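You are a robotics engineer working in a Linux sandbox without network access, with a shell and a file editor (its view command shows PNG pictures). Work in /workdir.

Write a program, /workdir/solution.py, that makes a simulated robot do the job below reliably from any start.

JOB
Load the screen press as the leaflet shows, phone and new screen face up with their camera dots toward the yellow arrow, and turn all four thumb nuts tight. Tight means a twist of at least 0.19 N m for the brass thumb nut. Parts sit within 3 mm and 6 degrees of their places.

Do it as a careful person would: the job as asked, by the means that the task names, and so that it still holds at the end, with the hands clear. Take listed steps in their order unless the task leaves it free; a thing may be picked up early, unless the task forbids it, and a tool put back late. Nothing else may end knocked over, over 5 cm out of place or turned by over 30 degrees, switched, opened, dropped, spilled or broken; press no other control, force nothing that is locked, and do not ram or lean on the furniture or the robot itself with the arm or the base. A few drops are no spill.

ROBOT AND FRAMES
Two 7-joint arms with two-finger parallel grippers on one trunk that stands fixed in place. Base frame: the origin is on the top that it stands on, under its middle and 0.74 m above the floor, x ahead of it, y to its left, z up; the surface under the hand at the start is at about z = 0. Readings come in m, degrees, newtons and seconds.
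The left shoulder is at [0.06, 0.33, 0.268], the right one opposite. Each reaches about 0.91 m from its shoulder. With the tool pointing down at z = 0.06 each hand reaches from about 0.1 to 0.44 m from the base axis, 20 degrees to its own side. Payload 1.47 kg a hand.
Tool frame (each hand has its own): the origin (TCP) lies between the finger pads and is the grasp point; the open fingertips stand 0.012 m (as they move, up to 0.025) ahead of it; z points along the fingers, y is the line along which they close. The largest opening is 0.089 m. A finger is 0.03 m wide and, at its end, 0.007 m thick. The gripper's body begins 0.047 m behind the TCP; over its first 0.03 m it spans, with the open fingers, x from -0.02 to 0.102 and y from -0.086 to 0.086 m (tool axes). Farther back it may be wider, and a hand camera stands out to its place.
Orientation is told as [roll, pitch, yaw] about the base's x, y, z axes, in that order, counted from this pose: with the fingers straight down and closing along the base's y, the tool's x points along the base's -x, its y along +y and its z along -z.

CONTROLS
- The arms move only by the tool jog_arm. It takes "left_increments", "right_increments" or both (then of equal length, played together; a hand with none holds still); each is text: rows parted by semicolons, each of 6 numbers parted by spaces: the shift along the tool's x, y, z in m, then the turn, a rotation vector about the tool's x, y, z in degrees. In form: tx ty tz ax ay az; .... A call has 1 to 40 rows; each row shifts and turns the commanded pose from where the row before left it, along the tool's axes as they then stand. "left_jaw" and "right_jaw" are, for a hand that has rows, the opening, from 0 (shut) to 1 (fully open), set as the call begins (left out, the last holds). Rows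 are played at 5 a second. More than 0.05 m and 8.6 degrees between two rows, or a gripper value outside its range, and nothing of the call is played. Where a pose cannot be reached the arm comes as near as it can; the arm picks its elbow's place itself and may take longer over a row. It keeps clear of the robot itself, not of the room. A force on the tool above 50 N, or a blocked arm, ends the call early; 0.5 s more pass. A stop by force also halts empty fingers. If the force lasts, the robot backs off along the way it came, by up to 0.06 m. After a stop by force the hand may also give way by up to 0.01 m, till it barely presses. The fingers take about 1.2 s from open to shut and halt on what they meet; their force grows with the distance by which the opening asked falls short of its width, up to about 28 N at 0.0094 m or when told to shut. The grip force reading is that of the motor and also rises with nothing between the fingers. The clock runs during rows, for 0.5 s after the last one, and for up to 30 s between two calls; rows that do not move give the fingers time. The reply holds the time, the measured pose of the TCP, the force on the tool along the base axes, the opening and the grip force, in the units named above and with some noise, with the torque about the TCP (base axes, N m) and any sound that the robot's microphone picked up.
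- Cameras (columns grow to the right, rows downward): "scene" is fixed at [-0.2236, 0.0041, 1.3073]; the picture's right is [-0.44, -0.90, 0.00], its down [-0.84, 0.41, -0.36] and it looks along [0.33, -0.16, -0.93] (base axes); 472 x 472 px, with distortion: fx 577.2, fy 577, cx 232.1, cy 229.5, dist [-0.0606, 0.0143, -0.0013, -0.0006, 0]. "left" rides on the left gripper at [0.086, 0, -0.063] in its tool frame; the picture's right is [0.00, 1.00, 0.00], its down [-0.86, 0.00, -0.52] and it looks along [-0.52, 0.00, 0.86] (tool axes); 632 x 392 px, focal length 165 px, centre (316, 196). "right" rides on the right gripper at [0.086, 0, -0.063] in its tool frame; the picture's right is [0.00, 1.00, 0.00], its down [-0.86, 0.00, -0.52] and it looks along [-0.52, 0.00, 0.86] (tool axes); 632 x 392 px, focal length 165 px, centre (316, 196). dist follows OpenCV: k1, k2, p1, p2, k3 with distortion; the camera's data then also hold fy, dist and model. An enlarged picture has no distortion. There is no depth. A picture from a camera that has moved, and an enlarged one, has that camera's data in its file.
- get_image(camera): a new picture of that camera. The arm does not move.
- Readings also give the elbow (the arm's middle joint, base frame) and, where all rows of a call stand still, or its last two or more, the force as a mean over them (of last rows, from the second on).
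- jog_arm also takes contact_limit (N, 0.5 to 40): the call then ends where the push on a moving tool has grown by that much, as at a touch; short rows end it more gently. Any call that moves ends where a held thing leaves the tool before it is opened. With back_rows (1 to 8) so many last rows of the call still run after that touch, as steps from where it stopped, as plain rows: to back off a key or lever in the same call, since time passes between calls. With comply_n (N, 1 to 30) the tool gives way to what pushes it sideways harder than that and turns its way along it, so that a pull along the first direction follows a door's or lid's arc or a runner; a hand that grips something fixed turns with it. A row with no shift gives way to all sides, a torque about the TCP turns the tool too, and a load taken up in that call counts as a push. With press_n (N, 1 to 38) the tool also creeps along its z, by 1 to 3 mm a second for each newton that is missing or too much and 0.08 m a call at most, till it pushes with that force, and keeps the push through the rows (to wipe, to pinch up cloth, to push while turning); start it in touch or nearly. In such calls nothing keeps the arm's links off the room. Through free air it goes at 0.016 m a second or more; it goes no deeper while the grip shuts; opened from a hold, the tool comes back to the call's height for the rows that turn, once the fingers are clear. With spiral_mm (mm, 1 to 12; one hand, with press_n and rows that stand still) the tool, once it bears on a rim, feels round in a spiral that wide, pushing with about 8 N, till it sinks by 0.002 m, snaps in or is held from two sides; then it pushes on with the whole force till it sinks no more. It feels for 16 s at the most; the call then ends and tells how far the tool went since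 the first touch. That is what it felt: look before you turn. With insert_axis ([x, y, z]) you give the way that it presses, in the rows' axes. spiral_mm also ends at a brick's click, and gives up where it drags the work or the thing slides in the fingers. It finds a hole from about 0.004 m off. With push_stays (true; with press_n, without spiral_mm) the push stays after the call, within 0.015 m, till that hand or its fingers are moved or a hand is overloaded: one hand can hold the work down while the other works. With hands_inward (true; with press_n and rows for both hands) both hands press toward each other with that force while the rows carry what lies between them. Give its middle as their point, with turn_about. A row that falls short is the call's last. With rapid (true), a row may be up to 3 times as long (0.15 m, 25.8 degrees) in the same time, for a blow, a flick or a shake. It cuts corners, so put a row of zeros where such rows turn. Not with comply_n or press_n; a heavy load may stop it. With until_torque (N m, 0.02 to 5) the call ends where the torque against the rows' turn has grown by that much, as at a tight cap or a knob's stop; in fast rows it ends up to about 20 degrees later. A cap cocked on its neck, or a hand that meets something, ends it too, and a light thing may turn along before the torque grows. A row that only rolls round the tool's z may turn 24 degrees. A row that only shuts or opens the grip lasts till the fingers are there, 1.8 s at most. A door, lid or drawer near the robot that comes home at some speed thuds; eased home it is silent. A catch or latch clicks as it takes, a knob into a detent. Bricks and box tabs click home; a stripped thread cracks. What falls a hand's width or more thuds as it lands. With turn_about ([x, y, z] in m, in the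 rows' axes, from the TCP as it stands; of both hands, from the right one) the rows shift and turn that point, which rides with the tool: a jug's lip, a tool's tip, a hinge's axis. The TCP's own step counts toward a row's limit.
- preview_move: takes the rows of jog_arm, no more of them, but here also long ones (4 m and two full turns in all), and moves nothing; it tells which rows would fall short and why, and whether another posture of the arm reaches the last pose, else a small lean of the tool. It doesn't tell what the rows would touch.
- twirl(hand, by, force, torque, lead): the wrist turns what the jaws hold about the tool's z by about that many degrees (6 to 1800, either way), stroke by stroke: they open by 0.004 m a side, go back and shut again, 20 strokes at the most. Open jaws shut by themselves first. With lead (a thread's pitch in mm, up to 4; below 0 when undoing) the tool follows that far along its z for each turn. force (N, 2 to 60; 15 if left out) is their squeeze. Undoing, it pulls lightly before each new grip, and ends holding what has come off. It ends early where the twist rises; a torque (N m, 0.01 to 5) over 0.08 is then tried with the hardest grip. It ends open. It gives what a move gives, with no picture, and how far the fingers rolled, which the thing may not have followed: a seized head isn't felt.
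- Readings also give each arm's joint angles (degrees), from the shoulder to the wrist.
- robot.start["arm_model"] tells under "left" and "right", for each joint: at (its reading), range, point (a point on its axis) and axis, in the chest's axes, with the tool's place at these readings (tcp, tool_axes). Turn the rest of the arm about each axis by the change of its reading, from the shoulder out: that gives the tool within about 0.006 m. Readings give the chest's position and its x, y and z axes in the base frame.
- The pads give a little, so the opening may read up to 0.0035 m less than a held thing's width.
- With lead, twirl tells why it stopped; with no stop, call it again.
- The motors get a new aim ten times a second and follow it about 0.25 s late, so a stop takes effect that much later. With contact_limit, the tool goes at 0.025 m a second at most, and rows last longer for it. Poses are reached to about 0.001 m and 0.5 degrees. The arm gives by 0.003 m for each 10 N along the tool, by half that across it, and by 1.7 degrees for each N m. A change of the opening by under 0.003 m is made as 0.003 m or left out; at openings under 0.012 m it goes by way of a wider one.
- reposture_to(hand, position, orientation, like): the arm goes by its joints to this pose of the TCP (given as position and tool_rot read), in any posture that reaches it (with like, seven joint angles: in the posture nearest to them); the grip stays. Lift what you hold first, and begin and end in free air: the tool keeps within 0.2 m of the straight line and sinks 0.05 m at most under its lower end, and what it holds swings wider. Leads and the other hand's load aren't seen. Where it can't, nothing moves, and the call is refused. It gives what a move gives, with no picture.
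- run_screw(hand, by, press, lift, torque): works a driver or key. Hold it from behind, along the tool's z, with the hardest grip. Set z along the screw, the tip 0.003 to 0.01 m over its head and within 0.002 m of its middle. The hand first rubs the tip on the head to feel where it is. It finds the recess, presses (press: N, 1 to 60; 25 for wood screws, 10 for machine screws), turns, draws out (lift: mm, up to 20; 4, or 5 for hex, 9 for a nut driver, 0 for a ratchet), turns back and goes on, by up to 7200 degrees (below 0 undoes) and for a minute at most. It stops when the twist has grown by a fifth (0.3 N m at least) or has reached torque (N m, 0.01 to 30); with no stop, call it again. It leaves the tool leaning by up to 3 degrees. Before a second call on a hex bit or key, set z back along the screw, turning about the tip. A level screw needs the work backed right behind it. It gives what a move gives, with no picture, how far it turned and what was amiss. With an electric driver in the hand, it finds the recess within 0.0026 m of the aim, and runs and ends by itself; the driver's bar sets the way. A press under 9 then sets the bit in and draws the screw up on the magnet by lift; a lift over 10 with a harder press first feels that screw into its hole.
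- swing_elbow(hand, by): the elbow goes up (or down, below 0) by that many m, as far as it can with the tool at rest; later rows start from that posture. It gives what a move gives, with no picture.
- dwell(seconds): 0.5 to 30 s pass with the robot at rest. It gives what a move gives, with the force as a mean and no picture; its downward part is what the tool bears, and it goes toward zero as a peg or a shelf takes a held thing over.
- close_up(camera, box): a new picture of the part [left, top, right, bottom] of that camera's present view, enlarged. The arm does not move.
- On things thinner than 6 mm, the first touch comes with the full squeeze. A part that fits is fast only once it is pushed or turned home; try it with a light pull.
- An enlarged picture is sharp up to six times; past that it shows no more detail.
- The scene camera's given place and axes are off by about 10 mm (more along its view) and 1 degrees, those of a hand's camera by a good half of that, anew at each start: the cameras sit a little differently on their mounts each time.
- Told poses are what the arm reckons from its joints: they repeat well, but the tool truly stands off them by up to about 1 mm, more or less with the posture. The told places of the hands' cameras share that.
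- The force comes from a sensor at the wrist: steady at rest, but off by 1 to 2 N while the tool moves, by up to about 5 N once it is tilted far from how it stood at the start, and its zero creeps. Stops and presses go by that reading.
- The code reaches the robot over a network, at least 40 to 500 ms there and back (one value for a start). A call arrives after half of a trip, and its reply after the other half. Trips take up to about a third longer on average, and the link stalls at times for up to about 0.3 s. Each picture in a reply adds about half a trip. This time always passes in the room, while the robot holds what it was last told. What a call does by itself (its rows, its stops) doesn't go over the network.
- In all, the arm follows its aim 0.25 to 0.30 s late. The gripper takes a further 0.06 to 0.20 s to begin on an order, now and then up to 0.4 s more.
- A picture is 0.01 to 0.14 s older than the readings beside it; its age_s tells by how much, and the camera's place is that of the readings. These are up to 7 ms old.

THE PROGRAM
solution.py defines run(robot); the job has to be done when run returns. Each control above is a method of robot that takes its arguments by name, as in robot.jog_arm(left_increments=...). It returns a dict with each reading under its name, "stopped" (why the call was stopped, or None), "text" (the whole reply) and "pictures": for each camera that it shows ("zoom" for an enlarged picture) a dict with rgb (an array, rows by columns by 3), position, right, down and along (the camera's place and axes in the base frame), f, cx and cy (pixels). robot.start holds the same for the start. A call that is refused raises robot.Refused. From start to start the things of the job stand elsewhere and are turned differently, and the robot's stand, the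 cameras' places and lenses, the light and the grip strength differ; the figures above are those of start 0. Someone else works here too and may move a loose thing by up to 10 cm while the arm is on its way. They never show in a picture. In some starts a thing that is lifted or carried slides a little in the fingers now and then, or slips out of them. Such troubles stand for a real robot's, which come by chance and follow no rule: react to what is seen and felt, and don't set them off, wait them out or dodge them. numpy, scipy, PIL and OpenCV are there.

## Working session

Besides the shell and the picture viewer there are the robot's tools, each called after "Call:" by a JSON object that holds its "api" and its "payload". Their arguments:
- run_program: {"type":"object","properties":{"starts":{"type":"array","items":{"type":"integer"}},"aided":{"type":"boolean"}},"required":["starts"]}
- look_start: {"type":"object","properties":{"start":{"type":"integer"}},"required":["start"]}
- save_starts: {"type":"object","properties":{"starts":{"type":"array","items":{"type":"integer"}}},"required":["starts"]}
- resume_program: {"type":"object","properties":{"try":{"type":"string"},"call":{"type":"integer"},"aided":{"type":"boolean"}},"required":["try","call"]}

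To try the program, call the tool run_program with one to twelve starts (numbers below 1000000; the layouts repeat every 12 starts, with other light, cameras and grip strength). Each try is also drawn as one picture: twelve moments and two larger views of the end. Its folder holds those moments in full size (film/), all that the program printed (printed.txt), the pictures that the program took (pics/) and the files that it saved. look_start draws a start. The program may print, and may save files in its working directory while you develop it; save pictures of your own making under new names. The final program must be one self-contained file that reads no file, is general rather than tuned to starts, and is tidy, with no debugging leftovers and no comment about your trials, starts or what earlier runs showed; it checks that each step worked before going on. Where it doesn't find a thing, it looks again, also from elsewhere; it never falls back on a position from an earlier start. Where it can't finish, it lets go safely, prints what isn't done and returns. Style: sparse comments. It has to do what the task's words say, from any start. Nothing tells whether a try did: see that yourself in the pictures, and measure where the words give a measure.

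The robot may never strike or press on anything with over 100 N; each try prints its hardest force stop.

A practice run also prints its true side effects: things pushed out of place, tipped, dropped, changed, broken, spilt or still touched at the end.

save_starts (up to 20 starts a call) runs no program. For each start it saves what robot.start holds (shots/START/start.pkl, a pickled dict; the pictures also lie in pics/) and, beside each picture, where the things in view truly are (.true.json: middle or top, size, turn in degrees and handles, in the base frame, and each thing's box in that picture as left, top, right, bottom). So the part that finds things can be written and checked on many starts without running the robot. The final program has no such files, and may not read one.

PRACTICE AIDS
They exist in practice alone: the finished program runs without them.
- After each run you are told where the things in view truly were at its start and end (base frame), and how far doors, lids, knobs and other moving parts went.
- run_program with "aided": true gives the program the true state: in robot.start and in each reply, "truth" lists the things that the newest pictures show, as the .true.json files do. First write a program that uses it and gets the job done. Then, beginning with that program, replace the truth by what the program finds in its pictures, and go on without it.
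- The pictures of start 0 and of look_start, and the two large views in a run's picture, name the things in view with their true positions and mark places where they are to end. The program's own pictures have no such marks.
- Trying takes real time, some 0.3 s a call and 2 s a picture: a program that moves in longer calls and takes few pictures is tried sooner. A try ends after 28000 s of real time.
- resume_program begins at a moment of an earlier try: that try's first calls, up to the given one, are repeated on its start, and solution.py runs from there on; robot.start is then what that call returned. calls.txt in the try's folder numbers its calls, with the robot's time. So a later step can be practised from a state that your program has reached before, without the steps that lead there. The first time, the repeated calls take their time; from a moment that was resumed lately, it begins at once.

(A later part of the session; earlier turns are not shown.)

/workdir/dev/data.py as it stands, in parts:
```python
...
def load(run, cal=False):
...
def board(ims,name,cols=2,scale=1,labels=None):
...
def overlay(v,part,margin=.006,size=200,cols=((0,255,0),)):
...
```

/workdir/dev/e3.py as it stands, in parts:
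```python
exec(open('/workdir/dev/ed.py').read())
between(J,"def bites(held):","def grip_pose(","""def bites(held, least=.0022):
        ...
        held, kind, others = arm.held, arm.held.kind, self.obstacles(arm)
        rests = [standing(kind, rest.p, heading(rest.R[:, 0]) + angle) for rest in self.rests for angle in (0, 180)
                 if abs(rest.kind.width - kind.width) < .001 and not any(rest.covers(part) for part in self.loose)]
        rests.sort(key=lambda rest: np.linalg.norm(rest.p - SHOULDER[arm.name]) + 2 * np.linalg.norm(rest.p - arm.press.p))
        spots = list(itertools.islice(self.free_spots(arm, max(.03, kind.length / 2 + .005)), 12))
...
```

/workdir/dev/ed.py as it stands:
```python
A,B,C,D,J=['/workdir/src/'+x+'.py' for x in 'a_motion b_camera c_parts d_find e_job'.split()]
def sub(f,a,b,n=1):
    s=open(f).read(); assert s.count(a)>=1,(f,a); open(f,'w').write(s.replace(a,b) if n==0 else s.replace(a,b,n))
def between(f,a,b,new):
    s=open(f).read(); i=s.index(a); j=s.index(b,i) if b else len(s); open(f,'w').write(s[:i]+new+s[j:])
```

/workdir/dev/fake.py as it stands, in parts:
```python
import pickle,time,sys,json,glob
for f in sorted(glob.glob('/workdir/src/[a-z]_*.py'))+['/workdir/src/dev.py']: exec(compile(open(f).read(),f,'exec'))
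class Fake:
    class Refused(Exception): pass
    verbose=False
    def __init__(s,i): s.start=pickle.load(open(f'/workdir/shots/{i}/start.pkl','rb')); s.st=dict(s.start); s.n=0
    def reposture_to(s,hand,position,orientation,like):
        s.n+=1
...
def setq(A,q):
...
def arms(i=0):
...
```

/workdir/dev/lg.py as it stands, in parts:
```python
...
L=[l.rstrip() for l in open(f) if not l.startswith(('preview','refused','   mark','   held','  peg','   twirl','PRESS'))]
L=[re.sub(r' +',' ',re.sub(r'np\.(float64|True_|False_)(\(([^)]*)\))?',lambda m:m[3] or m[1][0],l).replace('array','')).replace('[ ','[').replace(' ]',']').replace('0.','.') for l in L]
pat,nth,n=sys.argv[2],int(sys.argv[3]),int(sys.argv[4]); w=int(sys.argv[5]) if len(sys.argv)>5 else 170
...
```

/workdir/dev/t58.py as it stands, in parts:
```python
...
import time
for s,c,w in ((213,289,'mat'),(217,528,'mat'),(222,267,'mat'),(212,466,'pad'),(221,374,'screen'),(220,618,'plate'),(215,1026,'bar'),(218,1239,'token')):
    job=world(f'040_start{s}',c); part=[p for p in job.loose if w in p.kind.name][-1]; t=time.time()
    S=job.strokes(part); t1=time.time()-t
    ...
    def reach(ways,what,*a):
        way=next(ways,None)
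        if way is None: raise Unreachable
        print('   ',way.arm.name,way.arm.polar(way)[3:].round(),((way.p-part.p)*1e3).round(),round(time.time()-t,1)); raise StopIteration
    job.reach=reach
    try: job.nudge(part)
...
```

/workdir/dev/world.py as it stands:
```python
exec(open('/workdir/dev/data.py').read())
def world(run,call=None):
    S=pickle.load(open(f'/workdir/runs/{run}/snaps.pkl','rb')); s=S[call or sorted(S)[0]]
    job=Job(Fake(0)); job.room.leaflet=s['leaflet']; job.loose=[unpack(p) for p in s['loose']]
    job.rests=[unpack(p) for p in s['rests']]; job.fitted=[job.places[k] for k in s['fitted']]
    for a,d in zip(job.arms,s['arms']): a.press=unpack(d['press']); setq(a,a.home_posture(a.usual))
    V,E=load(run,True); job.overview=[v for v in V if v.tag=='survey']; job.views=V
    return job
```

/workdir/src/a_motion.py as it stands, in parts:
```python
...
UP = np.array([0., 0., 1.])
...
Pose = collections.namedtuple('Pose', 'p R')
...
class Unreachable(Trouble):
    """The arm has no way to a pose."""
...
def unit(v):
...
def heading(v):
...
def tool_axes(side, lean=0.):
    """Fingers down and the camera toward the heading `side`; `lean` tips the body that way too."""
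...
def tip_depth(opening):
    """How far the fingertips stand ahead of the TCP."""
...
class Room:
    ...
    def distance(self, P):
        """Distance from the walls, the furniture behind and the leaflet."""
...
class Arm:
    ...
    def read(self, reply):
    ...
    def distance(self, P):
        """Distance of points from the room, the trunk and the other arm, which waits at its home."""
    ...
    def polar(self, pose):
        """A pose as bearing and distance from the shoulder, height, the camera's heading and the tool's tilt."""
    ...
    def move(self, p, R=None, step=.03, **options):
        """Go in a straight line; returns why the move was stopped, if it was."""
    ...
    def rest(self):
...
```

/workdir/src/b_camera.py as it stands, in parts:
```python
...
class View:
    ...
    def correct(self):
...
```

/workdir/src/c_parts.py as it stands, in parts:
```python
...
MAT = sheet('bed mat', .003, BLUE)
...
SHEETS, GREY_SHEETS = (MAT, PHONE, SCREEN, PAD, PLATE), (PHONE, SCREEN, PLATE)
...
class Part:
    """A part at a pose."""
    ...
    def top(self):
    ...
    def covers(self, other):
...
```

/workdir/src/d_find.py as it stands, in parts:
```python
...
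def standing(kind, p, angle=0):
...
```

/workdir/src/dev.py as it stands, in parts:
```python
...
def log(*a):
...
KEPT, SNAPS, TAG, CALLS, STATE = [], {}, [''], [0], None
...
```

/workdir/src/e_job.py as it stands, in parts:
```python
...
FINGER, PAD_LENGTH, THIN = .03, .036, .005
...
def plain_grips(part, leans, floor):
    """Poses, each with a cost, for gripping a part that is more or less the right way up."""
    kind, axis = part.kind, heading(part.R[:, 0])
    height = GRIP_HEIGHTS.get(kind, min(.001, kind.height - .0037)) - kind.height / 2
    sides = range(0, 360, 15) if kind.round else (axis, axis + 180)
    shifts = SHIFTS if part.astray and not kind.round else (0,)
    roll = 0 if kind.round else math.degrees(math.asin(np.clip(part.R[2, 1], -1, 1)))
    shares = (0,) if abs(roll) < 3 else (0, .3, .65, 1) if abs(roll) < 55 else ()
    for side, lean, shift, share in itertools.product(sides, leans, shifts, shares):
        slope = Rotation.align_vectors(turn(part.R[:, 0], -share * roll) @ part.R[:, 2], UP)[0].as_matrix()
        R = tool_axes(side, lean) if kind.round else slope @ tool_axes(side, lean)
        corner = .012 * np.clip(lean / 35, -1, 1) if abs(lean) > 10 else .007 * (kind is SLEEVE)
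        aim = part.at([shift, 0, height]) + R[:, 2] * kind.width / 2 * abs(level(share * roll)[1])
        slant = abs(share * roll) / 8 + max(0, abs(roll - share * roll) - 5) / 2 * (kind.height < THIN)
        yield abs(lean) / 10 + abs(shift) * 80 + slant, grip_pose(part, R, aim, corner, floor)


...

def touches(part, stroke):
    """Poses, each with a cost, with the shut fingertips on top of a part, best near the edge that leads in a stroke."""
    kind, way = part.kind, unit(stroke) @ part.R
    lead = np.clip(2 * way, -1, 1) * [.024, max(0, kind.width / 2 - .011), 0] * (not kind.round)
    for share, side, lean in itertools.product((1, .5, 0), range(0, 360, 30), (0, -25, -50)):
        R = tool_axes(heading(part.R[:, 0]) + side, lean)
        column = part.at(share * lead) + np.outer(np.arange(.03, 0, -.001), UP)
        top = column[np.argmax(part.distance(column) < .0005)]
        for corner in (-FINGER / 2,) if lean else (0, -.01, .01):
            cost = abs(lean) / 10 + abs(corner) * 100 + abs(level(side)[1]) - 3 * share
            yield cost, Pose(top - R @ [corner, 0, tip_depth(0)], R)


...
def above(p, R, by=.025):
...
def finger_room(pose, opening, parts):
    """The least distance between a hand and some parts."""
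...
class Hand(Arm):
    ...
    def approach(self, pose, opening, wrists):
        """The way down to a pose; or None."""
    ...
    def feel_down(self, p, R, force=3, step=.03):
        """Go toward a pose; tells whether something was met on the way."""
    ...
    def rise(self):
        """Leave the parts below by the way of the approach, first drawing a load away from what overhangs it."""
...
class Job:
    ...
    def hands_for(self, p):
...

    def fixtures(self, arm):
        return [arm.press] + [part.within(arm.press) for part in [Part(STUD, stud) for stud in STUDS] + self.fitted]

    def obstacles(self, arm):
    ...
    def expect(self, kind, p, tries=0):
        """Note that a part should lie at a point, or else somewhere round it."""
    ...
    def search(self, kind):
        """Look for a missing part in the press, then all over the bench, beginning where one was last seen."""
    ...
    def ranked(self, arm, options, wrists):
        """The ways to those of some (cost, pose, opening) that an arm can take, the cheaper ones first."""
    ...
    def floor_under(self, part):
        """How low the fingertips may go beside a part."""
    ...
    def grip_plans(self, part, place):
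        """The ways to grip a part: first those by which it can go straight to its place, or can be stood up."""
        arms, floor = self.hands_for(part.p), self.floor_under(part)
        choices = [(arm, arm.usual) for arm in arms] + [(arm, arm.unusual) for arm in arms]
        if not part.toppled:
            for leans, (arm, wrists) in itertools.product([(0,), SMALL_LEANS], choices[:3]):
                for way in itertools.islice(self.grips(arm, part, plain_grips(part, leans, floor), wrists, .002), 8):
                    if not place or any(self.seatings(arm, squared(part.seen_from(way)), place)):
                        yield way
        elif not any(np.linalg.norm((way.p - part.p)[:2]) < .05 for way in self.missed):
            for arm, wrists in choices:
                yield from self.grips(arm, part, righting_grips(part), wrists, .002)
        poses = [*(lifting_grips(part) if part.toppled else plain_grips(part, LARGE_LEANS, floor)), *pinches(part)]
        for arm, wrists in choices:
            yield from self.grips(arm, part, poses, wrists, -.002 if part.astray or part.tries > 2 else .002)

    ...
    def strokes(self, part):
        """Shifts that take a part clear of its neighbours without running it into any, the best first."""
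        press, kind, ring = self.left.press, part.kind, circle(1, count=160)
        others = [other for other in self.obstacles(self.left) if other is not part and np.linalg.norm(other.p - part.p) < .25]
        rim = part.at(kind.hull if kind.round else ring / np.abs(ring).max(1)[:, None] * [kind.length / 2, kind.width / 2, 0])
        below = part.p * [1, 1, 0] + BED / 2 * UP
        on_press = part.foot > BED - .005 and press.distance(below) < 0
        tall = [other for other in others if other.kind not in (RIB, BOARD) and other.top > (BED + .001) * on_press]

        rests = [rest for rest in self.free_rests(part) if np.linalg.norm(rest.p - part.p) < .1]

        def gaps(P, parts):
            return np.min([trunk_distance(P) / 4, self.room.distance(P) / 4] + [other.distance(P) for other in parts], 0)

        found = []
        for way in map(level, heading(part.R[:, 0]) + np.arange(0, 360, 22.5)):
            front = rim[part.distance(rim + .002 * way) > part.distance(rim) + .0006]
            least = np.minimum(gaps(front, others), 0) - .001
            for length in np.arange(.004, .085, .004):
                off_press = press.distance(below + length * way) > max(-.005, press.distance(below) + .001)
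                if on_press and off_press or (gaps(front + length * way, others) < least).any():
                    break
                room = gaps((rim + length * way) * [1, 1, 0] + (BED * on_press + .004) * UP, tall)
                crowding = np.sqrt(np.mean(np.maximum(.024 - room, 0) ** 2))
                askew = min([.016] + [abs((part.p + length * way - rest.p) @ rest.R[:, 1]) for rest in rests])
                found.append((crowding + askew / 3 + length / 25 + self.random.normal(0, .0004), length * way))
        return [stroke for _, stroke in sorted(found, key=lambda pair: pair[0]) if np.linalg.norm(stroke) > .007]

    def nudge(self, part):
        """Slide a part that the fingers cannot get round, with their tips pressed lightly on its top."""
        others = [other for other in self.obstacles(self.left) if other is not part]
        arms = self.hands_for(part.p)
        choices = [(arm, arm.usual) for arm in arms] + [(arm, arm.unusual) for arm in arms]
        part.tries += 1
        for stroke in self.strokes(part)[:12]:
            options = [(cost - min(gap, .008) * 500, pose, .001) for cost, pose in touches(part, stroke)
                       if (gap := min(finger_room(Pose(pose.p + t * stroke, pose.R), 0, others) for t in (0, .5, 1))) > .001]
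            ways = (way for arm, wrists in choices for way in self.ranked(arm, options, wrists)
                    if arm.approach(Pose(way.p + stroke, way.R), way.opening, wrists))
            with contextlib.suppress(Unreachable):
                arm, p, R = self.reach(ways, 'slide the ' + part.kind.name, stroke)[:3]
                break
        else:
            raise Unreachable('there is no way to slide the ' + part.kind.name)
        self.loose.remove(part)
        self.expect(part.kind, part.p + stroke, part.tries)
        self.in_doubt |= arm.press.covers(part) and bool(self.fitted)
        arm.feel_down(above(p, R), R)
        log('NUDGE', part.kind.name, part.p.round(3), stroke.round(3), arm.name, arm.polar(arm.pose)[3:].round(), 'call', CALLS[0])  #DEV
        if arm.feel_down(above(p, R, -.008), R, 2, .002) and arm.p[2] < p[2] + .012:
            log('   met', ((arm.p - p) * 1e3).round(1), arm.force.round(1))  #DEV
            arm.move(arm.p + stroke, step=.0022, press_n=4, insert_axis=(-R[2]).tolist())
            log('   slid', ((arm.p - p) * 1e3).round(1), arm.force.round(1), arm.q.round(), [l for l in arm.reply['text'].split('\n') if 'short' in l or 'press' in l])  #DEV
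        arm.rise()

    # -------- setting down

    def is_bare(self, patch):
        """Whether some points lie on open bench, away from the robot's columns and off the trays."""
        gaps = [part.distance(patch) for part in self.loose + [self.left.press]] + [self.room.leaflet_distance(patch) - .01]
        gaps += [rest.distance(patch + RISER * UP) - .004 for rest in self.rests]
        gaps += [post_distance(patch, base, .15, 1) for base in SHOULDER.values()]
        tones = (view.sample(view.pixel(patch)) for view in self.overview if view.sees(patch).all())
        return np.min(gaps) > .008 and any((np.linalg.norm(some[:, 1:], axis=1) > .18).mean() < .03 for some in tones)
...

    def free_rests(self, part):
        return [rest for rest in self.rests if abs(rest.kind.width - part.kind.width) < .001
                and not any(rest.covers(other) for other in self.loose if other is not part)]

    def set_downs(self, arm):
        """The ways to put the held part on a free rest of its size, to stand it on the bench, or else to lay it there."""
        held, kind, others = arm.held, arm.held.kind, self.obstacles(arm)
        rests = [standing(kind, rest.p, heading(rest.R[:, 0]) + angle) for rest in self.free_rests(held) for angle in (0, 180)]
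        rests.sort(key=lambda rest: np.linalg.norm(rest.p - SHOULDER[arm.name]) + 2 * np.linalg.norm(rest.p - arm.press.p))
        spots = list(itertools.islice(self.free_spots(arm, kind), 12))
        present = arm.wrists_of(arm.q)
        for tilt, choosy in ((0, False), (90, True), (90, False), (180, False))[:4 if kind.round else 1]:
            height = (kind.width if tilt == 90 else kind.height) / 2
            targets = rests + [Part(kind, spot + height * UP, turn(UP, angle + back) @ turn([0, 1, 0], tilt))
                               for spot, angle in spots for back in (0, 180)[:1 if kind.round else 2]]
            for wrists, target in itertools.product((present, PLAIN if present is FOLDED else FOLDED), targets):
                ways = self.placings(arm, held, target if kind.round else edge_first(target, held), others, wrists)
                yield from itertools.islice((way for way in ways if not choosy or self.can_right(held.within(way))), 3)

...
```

Call:
{"api": "resume_program", "payload": {"try": "040_start213", "call": 286, "aided": true}}

```text
start 213: the program ran to its end; ended at 855 s after 266 calls; force stops 0; side effects: none; picture: runs/042_start213/film.png
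truly, at the start (base frame, m): blue bed mat middle [0.192, -0.042, 0.015], turned -90.0 degrees; purple phone body middle [0.192, 0.048, 0.017], turned -90.0 degrees; new glass screen middle [0.192, -0.302, 0.014], turned -90.0 degrees; yellow cushion pad middle [0.192, -0.392, 0.015], turned -90.0 degrees; silver pressure plate middle [0.192, -0.482, 0.017], turned -90.0 degrees; red stop peg middle [0.379, -0.145, 0.016], turned -96.0 degrees; white spacer sleeve middle [0.399, -0.049, 0.017], turned 103.0 degrees; red stop peg middle [0.284, 0.137, 0.016], turned 170.0 degrees; white spacer sleeve middle [0.408, -0.181, 0.012], turned -119.0 degrees; red stop peg middle [0.367, -0.112, 0.016], turned 49.0 degrees; white spacer sleeve middle [0.028, -0.139, 0.012], turned -2.0 degrees; red stop peg middle [0.174, 0.198, 0.016], turned -7.0 degrees; white spacer sleeve middle [0.057, -0.193, 0.012], turned -172.0 degrees; green cross bar middle [0.305, -0.324, 0.017], turned -85.0 degrees; green cross bar middle [0.346, -0.32, 0.017], turned -85.0 degrees; orange job token middle [0.226, 0.181, 0.016], turned -92.0 degrees
truly, at the end (base frame, m): blue bed mat middle [0.229, -0.045, 0.012], turned 89.0 degrees; purple phone body middle [0.194, 0.069, 0.017], turned -86.0 degrees; new glass screen middle [0.192, -0.302, 0.014], turned -90.0 degrees; yellow cushion pad middle [0.192, -0.392, 0.015], turned -90.0 degrees; silver pressure plate middle [0.192, -0.482, 0.017], turned -90.0 degrees; white spacer sleeve middle [0.399, -0.049, 0.017], turned 103.0 degrees; red stop peg middle [0.206, -0.206, 0.022], turned -150.0 degrees; white spacer sleeve middle [0.408, -0.181, 0.012], turned -119.0 degrees; red stop peg middle [0.165, -0.19, 0.022], turned 64.0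 degrees; white spacer sleeve middle [0.028, -0.139, 0.012], turned -2.0 degrees; red stop peg middle [0.258, -0.138, 0.022], turned -132.0 degrees; white spacer sleeve middle [0.057, -0.193, 0.012], turned -172.0 degrees; green cross bar middle [0.305, -0.324, 0.017], turned -85.0 degrees; green cross bar middle [0.346, -0.32, 0.017], turned -85.0 degrees; orange job token middle [0.226, 0.181, 0.016], turned -92.0 degrees; brass thumb nut middle [0.105, -0.589, 0.007], turned 106.0 degrees
Stopped: enough. Not done: 1 x bed mat, 1 x phone, 1 x new screen, 1 x cushion pad, 1 x pressure plate, 4 x white sleeve, 2 x cross bar, 4 x thumb nut, 1 x job token.
Counter({'the fingers meet something beside the bed ': 5, 'the fingers do not close on the bed mat': 1})
```

Call:
{"api": "resume_program", "payload": {"try": "040_start222", "call": 267, "aided": true}}

```text
start 222: the program ran to its end; ended at 708 s after 267 calls; force stops 0; side effects: none; picture: runs/043_start222/film.png
truly, at the start (base frame, m): blue bed mat middle [0.13, -0.029, 0.015], turned -95.0 degrees; purple phone body middle [0.137, 0.061, 0.017], turned -95.0 degrees; new glass screen middle [0.188, -0.299, 0.014], turned -88.0 degrees; yellow cushion pad middle [0.192, -0.389, 0.015], turned -88.0 degrees; silver pressure plate middle [0.196, -0.479, 0.017], turned -88.0 degrees; red stop peg middle [0.418, -0.008, 0.016], turned -38.0 degrees; white spacer sleeve middle [0.239, -0.008, 0.012], turned 97.0 degrees; red stop peg middle [0.422, -0.04, 0.016], turned 74.0 degrees; white spacer sleeve middle [0.405, 0.09, 0.012], turned 79.0 degrees; red stop peg middle [0.416, -0.251, 0.016], turned 66.0 degrees; white spacer sleeve middle [0.423, -0.317, 0.012], turned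 174.0 degrees; red stop peg middle [0.408, -0.104, 0.016], turned -17.0 degrees; white spacer sleeve middle [0.134, 0.153, 0.012], turned 119.0 degrees; green cross bar middle [0.312, -0.363, 0.017], turned -85.0 degrees; green cross bar middle [0.353, -0.36, 0.017], turned -85.0 degrees; orange job token middle [0.252, 0.124, 0.016], turned -108.0 degrees
truly, at the end (base frame, m): blue bed mat middle [0.181, -0.089, 0.013], turned -83.0 degrees; purple phone body middle [0.136, 0.062, 0.017], turned -94.0 degrees; new glass screen middle [0.188, -0.299, 0.014], turned -88.0 degrees; yellow cushion pad middle [0.192, -0.389, 0.015], turned -88.0 degrees; silver pressure plate middle [0.196, -0.479, 0.017], turned -88.0 degrees; red stop peg middle [0.299, -0.154, 0.022], turned -58.0 degrees; white spacer sleeve middle [0.239, -0.008, 0.012], turned 97.0 degrees; red stop peg middle [0.258, -0.139, 0.022], turned -6.0 degrees; white spacer sleeve middle [0.405, 0.09, 0.012], turned 79.0 degrees; red stop peg middle [0.165, -0.19, 0.022], turned 112.0 degrees; white spacer sleeve middle [0.423, -0.317, 0.012], turned 174.0 degrees; red stop peg middle [0.206, -0.206, 0.022], turned 23.0 degrees; white spacer sleeve middle [0.134, 0.153, 0.012], turned 119.0 degrees; green cross bar middle [0.312, -0.363, 0.017], turned -85.0 degrees; green cross bar middle [0.353, -0.36, 0.017], turned -85.0 degrees; orange job token middle [0.252, 0.124, 0.016], turned -108.0 degrees
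Stopped: enough. Not done: 1 x bed mat, 1 x phone, 1 x new screen, 1 x cushion pad, 1 x pressure plate, 4 x white sleeve, 2 x cross bar, 4 x thumb nut, 1 x job token.
Counter({'the fingers meet something beside the bed ': 2, 'the hand meets something above the bed mat': 2})
```

```bash
cd /workdir; for s in 213 222; do python dev/lg.py $s '.' 0 30 130 | sed -E 's/3 call/call/; s/, True, .*//'; done
```

```text
0 NUDGE bed mat [.205 -.072 .011] [.017 .017 .] right [1. . .] call 293
1  met [1.6 .1 .8] [.2 -.7 .8]
2  slid [1.5 .2 .8] [-.3 -.5 .8]
3 over bed mat [.222 -.054 .011] call 305 [(([.216 , -.0684, .0116]), ([-.02, -.35, .94]), .77
4 bed mat [.216 -.068 .012] [-.02 -.35 .94] .77 try 4 call 305
5  take right [-3. -. -.] [12. .8 1.8] .0555 .0605 True [175. -66. -9. 142. 105. -71. -42.]
6  touched 7.6 [.6 -.6 7.3] [-.7 .2 .5]
7 TROUBLE the fingers meet something beside the bed mat
8 over bed mat [.216 -.068 .012] call 324 [(([.216 , -.0687, .0116]), ([-.02, -.35, .94]), .8
9 bed mat [.216 -.069 .012] [-.02 -.35 .94] .8 try 5 call 324
10  take right [-3. -. -.] [-24. .8 1.8] .0553 .0605 True [172. -6. -94. 138. 109. -66. -53.]
11  touched 12.3 [.1 .3 12.] [-.3 -.5 1.]
12 TROUBLE the fingers meet something beside the bed mat
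13 over bed mat [.216 -.069 .012] call 338 [(([.216 , -.0685, .0116]), ([-.02, -.35, .94]), .81
14 NUDGE bed mat [.216 -.068 .012] [.008 .018 .] right [-123. . .] call 378
15  met [.4 .6 -.2] [-.7 .5 .7]
16  slid [8.5 18.1 -.8] [-2. -1.7 5.5]
17 over bed mat [.224 -.05 .012] call 390 [(([.2249, -.055 , .0121]), ([.02, -.37, .93]), .78
18 bed mat [.225 -.055 .012] [.02 -.37 .93] .78 try 7 call 390
19  take right [3. 11. .] [-36. 1. 16.4] .0575 .0708 True [161. -67. -88. 142. 10. -64. -6.]
20  touched -.9 [-.4 .1 -2.] [-.8 .6 .7]
21  opening .0524
22 TROUBLE the fingers do not close on the bed mat
23 over bed mat [.225 -.055 .012] call 415 [(([.2259, -.0545, .0126]), ([.02, -.38, .92]), .78
24 bed mat [.226 -.055 .013] [.02 -.38 .92] .78 try 8 call 415
25  take right [3. 11. 1.] [-. .9 16.1] .0575 .0656 True [162. -6. -87. 147. 103. -58. -53.]
26  touched -1.4 [.1 .9 -1.5] [-.7 .5 1.]
27 STOP 428 jog_arm stopped in row 3 (right hand): the held thing left the tool; the commanded pose is now the measured one
28 TROUBLE stopped in row 3 (right hand): the held thing left the tool; the commanded pose is now the measured one
29 LOST bed mat [.2257 -.0649 .0705]
0 NUDGE bed mat [.202 -.096 .014] [-.068 .005 .] right [25. 11. -22.] call 313
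1  met [-.2 -. 2.2] [.4 .4 -.1]
2  slid [-67.4 5.6 -6.3] [.6 .5 .8] [127. 7. -8. 161. 118. -27. -27.] []
3 over bed mat [.135 -.09 .014] call 325 [(([.1714, -.0917, .0137]), ([. , .26, .96]), .69
4 AUDIT 4 []
5 bed mat [.171 -.092 .014] [. .26 .96] .69 try 4 call 343
6  take right [-179. -5. -9.] [-23.3 .8 22.5] .0576 .0703 True [98. 1. -15. 14. 168. -35. 92.]
7  touched 11.6 [-.8 .1 1.1] [.1 .7 1.2]
8 TROUBLE the fingers meet something beside the bed mat
9 over bed mat [.171 -.092 .014] call 374 [(([.1716, -.0915, .0134]), ([. , .27, .96]), .72
10 AUDIT 4 []
11 bed mat [.172 -.092 .013] [. .27 .96] .72 try 5 call 392
12  take right [-18. . 3.] [-42.1 .6 -3.1] .0567 .0703 True [17. -54. -103. 134. 148. -51. 9.]
13  touched 9.8 [.3 .1 7.8] [.2 -.2 .9]
14 TROUBLE the fingers meet something beside the bed mat
15 over bed mat [.172 -.092 .013] call 419 [(([.1716, -.0918, .0131]), ([. , .26, .96]), .74
16 AUDIT 4 []
17 NUDGE bed mat [.172 -.092 .013] [.034 .034 .] right [-6. . .] call 471
18  met [-.6 -.1 6.6] [.2 1. .8]
19  slid [31.3 29.7 -3.9] [.2 .2 2.4] [176. -65. -96. 136. 104. -68. 9.] ['right hand out of reach, approached as far as the arm can:
20 over bed mat [.205 -.058 .013] call 483 [(([.1802, -.0899, .0132]), ([. , .24, .97]), .76
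21 AUDIT 4 []
22 bed mat [.18 -.09 .013] [. .24 .97] .76 try 7 call 501
23 TROUBLE the hand meets something above the bed mat
24 over bed mat [.18 -.09 .013] call 515 [(([.18 , -.0898, .0129]), ([. , .25, .97]), .78
25 bed mat [.18 -.09 .013] [. .25 .97] .78 try 8 call 515
26 TROUBLE the hand meets something above the bed mat
```

```bash
cd /workdir && sed -i "s/f=glob.glob(\(.*\))\[-1\]+/f=sorted(glob.glob(\1))[-1]+/; s/\.replace('0\.','\.')/.replace(' 0.',' .').replace('-0.','-.').replace('[0.','[.')/" dev/lg.py && python dev/lg.py 213 '.' 0 42 130 | sed -E 's/3 call/call/; s/, True, .*//'; cat > dev/seqv.py <<'E'
# usage: seqv.py run word : first view of each close look
exec(open('dev/data.py').read())
ims=[];lab=[]
for run in sys.argv[2:]:
    V,E=load(run,True)
    L=[l for l in open(f'runs/{run}/log.txt') if l.startswith('over') and sys.argv[1] in l[:24]]
    last=None
    for l in L:
        c=int(re.search(r'call (\d+)',l)[1]); m=re.search(r'array\(\[([^\]]*)\]',l)
        if not m: continue
        p=np.array(m[1].split(','),float)
        if last is not None and np.linalg.norm(p-last)<.003: continue
        last=p
        for v in [v for v in V if v.tag.startswith('over') and 0<=c-v.call<9][-2:]:
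            v.correct(); ims.append(overlay(v,Part(MAT,p),.035,230,cols=())); lab.append(f'{run[:3]} {v.call}')
board(ims[:18],'a',6,1,lab)
E
python dev/seqv.py mat 042_start213 043_start222
```

```text
0 NUDGE bed mat [.205 -.072 .011] [.012 .03 .] right [1. 1. -25.] call 347
1  met [1. .5 -3.9] [-.7 -.1 1.]
2  slid [10.6 31.1 -4.] [-1.8 -1.1 3.8] [114. 24. -34. 131. 155. -26. -77.] []
3 over bed mat [.217 -.042 .011] call 359 [(([.2249, -.0412, .0117]), ([-.01, -.33, .94]), .8
4 bed mat [.225 -.041 .012] [-.01 -.33 .94] .8 try 4 call 359
5  take right [1. 7. -1.] [-. .7 14.7] .0574 .07 True [12. 20. 55. 134. 152. -31. -93.]
6  touched 1.5 [.9 .3 .1] [-.6 -.6 1.8]
7  opening .0519
8 TROUBLE the fingers do not close on the bed mat
9 over bed mat [.225 -.041 .012] call 384 [(([.2256, -.0421, .0119]), ([-. , -.37, .93]), .77
10 bed mat [.226 -.042 .012] [-. -.37 .93] .77 try 5 call 384
11  take right [-1. -. -.] [-36. .8 10.6] .055 .0671 True [2. 44. 71. 127. 124. -52. -70.]
12  touched 3.8 [-.2 1.1 1.9] [-.2 .3 1.6]
13 TROUBLE the fingers meet something beside the bed mat
14 over bed mat [.226 -.042 .012] call 399 [(([.2256, -.0421, .0118]), ([-. , -.37, .93]), .82
15 NUDGE bed mat [.226 -.042 .012] [.008 -. .] right [-. -. .] call 403
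16  met [.2 .4 2.3] [-.6 . 1.1]
17  slid [8.3 -.1 1.3] [-1.2 .2 3.] [4. 43. 68. 126. 126. -50. -73.] []
18 over bed mat [.234 -.042 .012] call 415 [(([.2333, -.0433, .0107]), ([. , -.36, .93]), .77
19 bed mat [.233 -.043 .011] [. -.36 .93] .77 try 7 call 415
20  take right [. -. .] [36. .8 11.7] .0553 .0684 True [10. 35. 70. 133. 132. -45. -67.]
21  touched 3.7 [.2 .4 1.5] [-.8 -.1 1.2]
22 TROUBLE the fingers meet something beside the bed mat
23 over bed mat [.233 -.043 .011] call 434 [(([.2333, -.0434, .0114]), ([. , -.37, .93]), .82
24 bed mat [.233 -.043 .011] [. -.37 .93] .82 try 8 call 434
25  take right [. -. .] [. .8 11.1] .0551 .0684 True [6. 38. 69. 130. 130. -48. -71.]
26  touched 11.9 [-. .1 9.7] [-.7 -.3 1.7]
27 TROUBLE the fingers meet something beside the bed mat
28 over bed mat [.233 -.043 .011] call 448 [(([.2334, -.0435, .0117]), ([. , -.37, .93]), .78
29 NUDGE bed mat [.233 -.044 .012] [-.008 . .] right [-. . -.] call 452
30  met [.1 .8 .1] [-.7 .5 .8]
31  slid [-7.9 .9 -.4] [.9 .7 2.6] [12. 34. 66. 133. 131. -44. -66.] []
32 over bed mat [.225 -.044 .012] call 464 [(([.2279, -.0443, .0113]), ([-. , -.36, .93]), .79
33 bed mat [.228 -.044 .011] [-. -.36 .93] .79 try 10 call 464
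34  take right [-1. 7. .] [36. .9 15.1] .0571 .0704 True [1. 24. 74. 140. 139. -33. -72.]
35  touched 1.9 [.4 .6 .5] [-.7 .9 1.]
36 TROUBLE the fingers meet something beside the bed mat
37 over bed mat [.228 -.044 .011] call 481 [(([.2281, -.0444, .011]), ([. , -.35, .94]), .79
38 bed mat [.228 -.044 .011] [. -.35 .94] .79 try 11 call 481
39  take right [-1. . .] [-36. .8 11.8] .0553 .0704 True [-3. 56. 80. 128. 114. -63. -63.]
40  touched 3.9 [-.4 .4 1.2] [-.7 . .7]
41 TROUBLE the fingers meet something beside the bed mat
```

View /workdir/v/a.png

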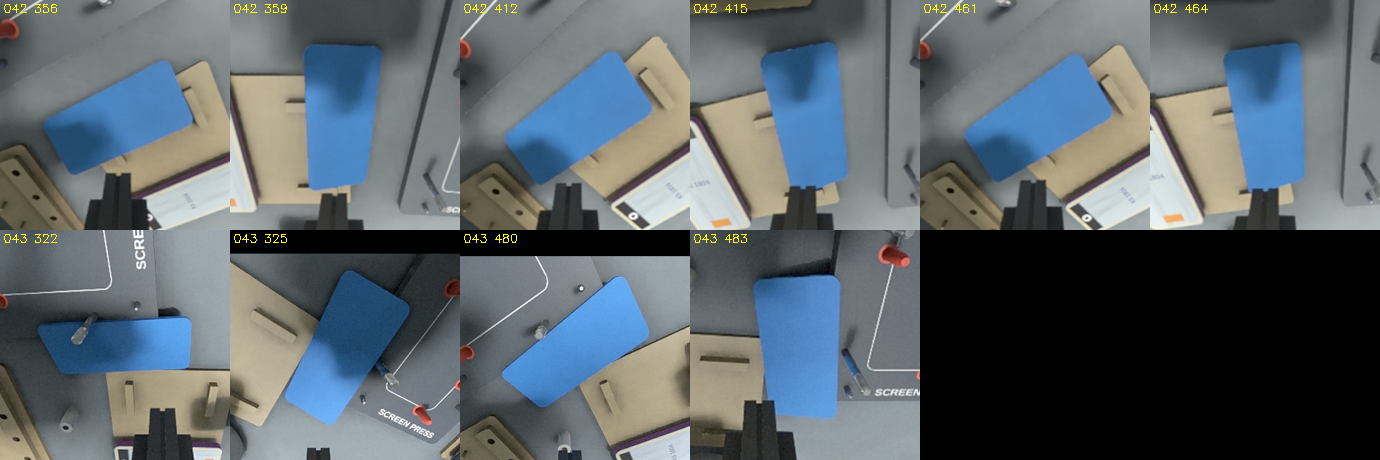

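```bash
cd /workdir && cat > dev/nat.py <<'E'
import re,glob,collections,numpy as np
C=collections.Counter(); N=collections.Counter(); runs=0; out=[]
for f in sorted(glob.glob('/workdir/runs/0[23]*/log.txt')+glob.glob('/workdir/runs/040*/log.txt')):
    L=[l for l in open(f) if not l.startswith(('preview','refused','   mark','   held','  peg','SOUND','STOP'))]
    if not any(l.startswith('survey') for l in L): continue
    runs+=1; cur=None
    for i,l in enumerate(L):
        m=re.match(r'([a-z ]+) \[([^\]]*)\] \[([^\]]*)\] (\S+) try',l)
        if m: cur=[m[1],np.array(m[2].split(),float),False,False]
        if cur and l.startswith('  take'): cur[2]=True
        if cur and l.startswith('  near'): N[cur[0]]+=1
        if cur and l.startswith('DROP'): cur[3]=True
        if cur and l.startswith('LOST') and not cur[2] and not cur[3]:
            C[cur[0]]+=1; p=np.array(re.search(r'\[([^\]]*)\]',l)[1].split(),float)
            out.append((cur[0],f.split('/')[-2][:3]+f.split('/')[-2][9:],cur[1][:2].round(2).tolist(),p.round(2).tolist())); cur=None
print(runs,{k:(C[k],N[k]) for k in N})
for o in sorted(out):
    if not re.search('peg|sleeve|nut',o[0]): print(*o)
E
python dev/nat.py
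```

```text
50 {'red peg': (1, 277), 'bed mat': (0, 48), 'phone': (0, 64), 'new screen': (1, 49), 'cushion pad': (3, 51), 'pressure plate': (3, 48), 'white sleeve': (2, 177), 'cross bar': (1, 71), 'thumb nut': (10, 151), 'job token': (0, 22)}
cross bar 040220 [0.36, -0.32] [0.36, -0.32, 0.13]
cushion pad 03677 [0.2, -0.06] [0.23, -0.17, 0.07]
cushion pad 03679 [0.19, -0.39] [0.23, -0.17, 0.07]
cushion pad 03783 [0.19, -0.39] [0.24, -0.33, 0.13]
new screen 03679 [0.19, -0.3] [0.23, -0.17, 0.07]
pressure plate 03786 [0.19, -0.5] [0.19, -0.5, 0.12]
pressure plate 03786 [0.19, -0.5] [0.19, -0.5, 0.12]
pressure plate 040219 [0.19, -0.46] [0.26, -0.37, 0.13]
```

```bash
cd /workdir && cat >> dev/nat.py <<'E'
print('---')
for o in sorted(out,key=lambda o:o[1]):
    if re.search('peg|sleeve|nut',o[0]): print(*o)
E
python dev/nat.py | sed -n '/---/,$p'; grep -c SLID runs/03[6-7]*/log.txt | tr '\n' ' ' | sed 's#runs/##g; s#/log.txt##g'; grep -h SLID runs/03[0-9]*/log.txt | tr '\n' ' '
```

```text
---
thumb nut 03680 [0.35, -0.14] [0.35, -0.14, 0.12]
thumb nut 03783 [0.08, -0.58] [0.08, -0.58, 0.11]
white sleeve 03786 [0.2, 0.18] [0.54, 0.36, 0.34]
thumb nut 03788 [0.37, -0.22] [0.27, -0.14, 0.13]
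thumb nut 03791 [0.34, -0.56] [0.34, -0.56, 0.13]
thumb nut 03792 [0.31, -0.55] [0.35, -0.38, 0.13]
thumb nut 03793 [0.1, -0.59] [0.19, -0.22, 0.1]
thumb nut 039200 [0.47, -0.56] [0.47, -0.56, 0.11]
thumb nut 039205 [0.4, -0.37] [0.4, -0.37, 0.12]
white sleeve 039206 [0.2, 0.18] [0.31, 0.29, 0.16]
thumb nut 039206 [0.2, -0.53] [0.2, -0.53, 0.13]
thumb nut 040213 [0.29, -0.43] [0.29, -0.43, 0.12]
red peg 040217 [0.32, 0.2] [0.35, 0.06, 0.12]
036_start71:1 036_start72:0 036_start73:0 036_start74:2 036_start75:0 036_start76:0 036_start77:0 036_start78:1 036_start79:0 036_start80:0 036_start81:0 036_start82:0 037_start83:0 037_start84:0 037_start85:0 037_start86:0 037_start87:0 037_start88:0 037_start89:0 037_start90:0 037_start91:0 037_start92:1 037_start93:0 037_start94:0 SLID 2.1 0.002 SLID 7.1 0.004 SLID -6.4 0.002 SLID -4.8 0.004 SLID 2.1 0.002 SLID -2.0 0.002 SLID 2.3 0.002 SLID -2.0 0.002 
```

```bash
cd /workdir && cat > dev/sag.py <<'E'
import re,glob,collections,numpy as np
Z=collections.defaultdict(list)
for f in sorted(glob.glob('/workdir/runs/03[3-9]*/log.txt')+glob.glob('/workdir/runs/040*/log.txt')):
    cur=None; z=None
    for l in open(f):
        m=re.match(r'([a-z ]+) \[([^\]]*)\] \[([^\]]*)\] (\S+) try',l)
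        if m: cur=m[1]; plain=False
        if l.startswith('  near'): plain=True
        if l.startswith(('   lower','   spiral')): z=float(re.search(r'\[([^\]]*)\]',l)[1].split()[2])
        if l.startswith('  seated') and plain: Z[cur].append((z,f.split('/')[-2][:3]+f.split('/')[-2][9:]))
for k,v in Z.items():
    z=np.array([a for a,_ in v]); m=np.median(z); print(k,len(z),'median',m,np.percentile(z,[10,90]).round(1),[(round(a-m,1),r) for a,r in v if a-m>1.8])
E
python dev/sag.py
```

```text
None 35 median 0.0 [-0.8  0.7] [(np.float64(4.0), '03352'), (np.float64(2.5), '03359')]
red peg 174 median -0.3 [-1.2  0.5] []
bed mat 29 median 1.2 [0.8 1.5] []
phone 33 median 0.2 [-0.7  2.4] [(np.float64(2.5), '03676'), (np.float64(3.5), '03681'), (np.float64(3.1), '040213'), (np.float64(3.7), '040222')]
new screen 30 median 0.6 [0.1 1.3] [(np.float64(3.7), '03676')]
pressure plate 34 median 0.1 [-0.3  0.8] [(np.float64(3.4), '03676'), (np.float64(2.6), '040213')]
white sleeve 135 median -0.5 [-1.4  0.2] [(np.float64(4.5), '03674'), (np.float64(2.8), '03676'), (np.float64(2.2), '03793'), (np.float64(2.7), '040221'), (np.float64(2.0), '040222')]
cross bar 51 median -1.0 [-1.4  0. ] [(np.float64(2.0), '040222')]
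thumb nut 110 median -0.6499999999999999 [-1.9  0.2] [(np.float64(3.6), '040213')]
cushion pad 29 median 0.6 [-0.6  1.9] [(np.float64(2.8), '03676'), (np.float64(4.0), '040221')]
job token 15 median -0.3 [-0.6  0.3] []
```

```bash
cd /workdir && python - <<'E'
exec(open('dev/ed.py').read())
sub(J,"max(0, abs(roll - share * roll) - 5) / 2 * (kind.height < THIN)","max(0, abs(share * roll) - 7) / 3 * (kind.height < THIN)")
sub(J,"def touches(part, stroke):",'''def pushes(part, stroke, floor):
    """Poses, each with a cost, with the shut fingertips behind a part that is to make a stroke."""
    way = unit(stroke)
    line = part.p - np.outer(np.arange(.08, 0, -.001), way - part.R[:, 2] * (way @ part.R[:, 2]) * (not part.kind.round))
    edge = line[np.argmax(part.distance(line) < .0005)]
    edge[2] = max(floor + .0005, part.foot if part.kind.round else edge[2] - part.kind.height / 2 - .003)
    for side in heading(way) + np.arange(0, 360, 90) if part.kind.round or np.abs(way @ part.R).max() > .85 else ():
        poses = (Pose(edge + tip_depth(0) * UP - back * way, tool_axes(side)) for back in np.arange(.009, .04, .001))
        yield from itertools.islice(((0, pose) for pose in poses if finger_room(pose, 0, [part]) > .002), 1)


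def touches(part, stroke):''')
sub(J,"        rests = [rest for rest in self.free_rests(part) if np.linalg.norm(rest.p - part.p) < .1]\n","        uphill = part.R[:, 1] * np.sign(part.R[2, 1]) * (abs(part.R[2, 1]) > .07 and kind in SHEETS)\n")
sub(J,"askew = min([.016] + [abs((part.p + length * way - rest.p) @ rest.R[:, 1]) for rest in rests])","leaning = np.interp(length * way @ uphill, [-.045, -.01, 0, .022], [0, .006, .006, 0])")
sub(J,"crowding + askew / 3 +","crowding + leaning +")
between(J,"    def free_rests(self, part):","    def set_downs(self, arm):","")
sub(J,"""        rests = [standing(kind, rest.p, heading(rest.R[:, 0]) + angle) for rest in self.free_rests(held) for angle in (0, 180)]
""","""        rests = [standing(kind, rest.p, heading(rest.R[:, 0]) + angle) for rest in self.rests for angle in (0, 180)
                 if abs(rest.kind.width - kind.width) < .001 and not any(rest.covers(part) for part in self.loose)]
""")
between(J,"    def nudge(self, part):","    # -------- setting down",'''    def slidings(self, part, stroke, pushing):
        """The ways to bring the fingertips to a part for a stroke."""
        others = [other for other in self.obstacles(self.left) if other is not part]
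        options = []
        for cost, (p, R) in pushes(part, stroke, self.floor_under(part)) if pushing else touches(part, stroke):
            gaps = [finger_room(Pose(p + share * stroke, R), 0, others) for share in (0, .35, .7)]
            if min(gaps) > .0004:
                options.append((cost - min(*gaps, .008) * 500, Pose(p, R), .001))
        for arm, wrists in self.choices(part.p):
            yield from (way for way in self.ranked(arm, options, wrists)
                        if arm.approach(Pose(way.p + stroke, way.R), way.opening, wrists))

    def nudge(self, part):
        """Slide a part that the fingers cannot get round: push it from behind, or else drag it by a light press on its top."""
        part.tries += 1
        for stroke, pushing in itertools.product(self.strokes(part)[:12], (True, False)):
            with contextlib.suppress(Unreachable):
                arm, p, R = self.reach(self.slidings(part, stroke, pushing), 'slide it', stroke)[:3]
                break
        else:
            raise Unreachable('there is no way to slide the ' + part.kind.name)
        self.loose.remove(part)
        self.expect(part.kind, part.p + stroke, part.tries)
        self.in_doubt |= arm.press.covers(part) and bool(self.fitted)
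        log('NUDGE', part.kind.name, 'push' if pushing else 'drag', part.p.round(3), stroke.round(3), arm.name, arm.polar(arm.pose)[3:].round(), 'call', CALLS[0])  #DEV
        met = arm.feel_down(above(p, R), R) or arm.feel_down(above(p, R, -.002 if pushing else -.008), R, 2, .002)
        log('   met', met, ((arm.p - p) * 1e3).round(1), arm.force.round(1))  #DEV
        if pushing and arm.p[2] < p[2] + .004:
            arm.move(arm.p + .0006 * UP)
            arm.move(arm.p + stroke + .002 * unit(stroke), step=.0022, contact_limit=6)
        elif met and not pushing and arm.p[2] < p[2] + .012:
            arm.move(arm.p + stroke, step=.0022, press_n=3, insert_axis=(-R[2]).tolist())
        log('   slid', ((arm.p - p) * 1e3).round(1), arm.force.round(1), arm.q.round(), [l[:60] for l in arm.reply['text'].split('\\n') if 'short' in l or 'reach' in l])  #DEV
        arm.rise()

''')
sub(J,"""        arms, floor = self.hands_for(part.p), self.floor_under(part)
        choices = [(arm, arm.usual) for arm in arms] + [(arm, arm.unusual) for arm in arms]
""","""        choices, floor = self.choices(part.p), self.floor_under(part)
""")
sub(J,"    def fixtures(self, arm):",'''    def choices(self, p):
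        """The hands and the postures of their wrists by which to work at a point, the handier ones first."""
        arms = self.hands_for(p)
        return [(arm, arm.usual) for arm in arms] + [(arm, arm.unusual) for arm in arms]

    def fixtures(self, arm):''')
sub('dev/t58.py',"    job.reach=reach","    job.reach=reach; _s=job.slidings\n    def sl(part,stroke,pushing): cur[:]=[(stroke*1e3).round(),pushing]; return _s(part,stroke,pushing)\n    cur=[]; job.slidings=sl")
sub('dev/t58.py',"print('   ',way.arm.name","print('   ',cur,way.arm.name")
sub('dev/t58.py',"((213,289,'mat'),","((213,289,'mat'),('042_start213',359,'mat'),('043_start222',343,'mat'),")
sub('dev/t58.py',"world(f'040_start{s}',c)","world(f'040_start{s}' if s==str(s).isdigit()*s else s,c)")
E
python dev/t58.py
```

```text
213 mat [ 0.205 -0.072  0.011] 1 [ 0.   -0.32  0.95] [[9.0, 22.0], [13.0, 34.0], [-0.0, 24.0], [22.0, 23.0], [-1.0, 28.0]] 0.8
    [array([25., 26.,  0.]), False] right [-179.    0.    0.] [24. 17. 32.] 2.9
042_start213 mat [ 0.225 -0.041  0.012] -179 [-0.01 -0.33  0.94] [[-5.0, 11.0], [-0.0, 12.0], [4.0, 11.0], [3.0, 7.0], [-9.0, 8.0]] 0.7
    [array([-0.,  8.,  0.]), False] right [1. 0. 0.] [-0. 17. 32.] 2.7
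043_start222 mat [ 0.171 -0.092  0.014] -180 [0.   0.26 0.96] [[-26.0, 11.0], [-5.0, 11.0], [5.0, 11.0], [-11.0, 11.0], [-3.0, 7.0]] 0.3
    [array([-11.,  11.,   0.]), False] right [0. 0. 0.] [-24.  17.  22.] 1.8
217 mat [ 0.185 -0.069  0.011] -169 [ 0.07 -0.31  0.95] [[18.0, 27.0], [5.0, 24.0], [27.0, 40.0], [22.0, 33.0], [31.0, 47.0]] 0.6
    [array([24., 37.,  0.]), False] right [-169.    0.    0.] [20. 21. 32.] 2.5
222 mat [ 0.202 -0.096  0.014] -5 [0.04 0.43 0.9 ] [[-60.0, 5.0], [-18.0, 9.0], [-14.0, 7.0], [-68.0, 5.0], [4.0, 7.0]] 0.2
    [array([-80.,   6.,   0.]), False] right [-5.  0.  0.] [-24.   2.  26.] 1.8
212 pad [ 0.254 -0.274  0.018] -177 [-0.15  0.12  0.98] [[14.0, -29.0], [12.0, -25.0], [10.0, -22.0], [17.0, -36.0], [16.0, -32.0]] 0.7
    [array([ 16., -32.,   0.]), False] right [-177.    0.    0.] [  9. -17.  31.] 2.8
221 screen [ 0.229 -0.258  0.016] 0 [ 0.   -0.09  1.  ] [[0.0, -52.0], [0.0, -48.0], [-18.0, -44.0], [-15.0, -37.0], [0.0, -44.0]] 0.5
    [array([  0., -48.,   0.]), False] right [150.   0.   0.] [  0. -18.  24.] 2.6
220 plate [ 0.278 -0.271  0.015] 6 [-0.07  0.3   0.95] [[-7.0, -23.0], [-6.0, -19.0], [3.0, -28.0], [2.0, -20.0], [2.0, -24.0]] 0.4
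    [array([ -5., -15.,   0.]), False] right [-174.    0.    0.] [-17. -19.  33.] 2.2
215 bar [ 0.314 -0.19   0.017] 76 [0. 0. 1.] [[8.0, -14.0], [5.0, -32.0], [5.0, -36.0], [6.0, -40.0], [4.0, -28.0]] 0.4
    [array([  6., -40.,   0.]), False] right [-134.    0.    0.] [ -6. -23.  28.] 2.4
218 token [ 0.251 -0.122  0.02 ] 8 [-0.03  0.03  1.  ] [[-23.0, 6.0], [-13.0, 10.0], [-10.0, 7.0], [-19.0, 5.0], [-31.0, 8.0]] 0.2
    [array([-13.,  10.,   0.]), False] right [-22.   0.   0.] [-9.  4. 27.] 2.0
```

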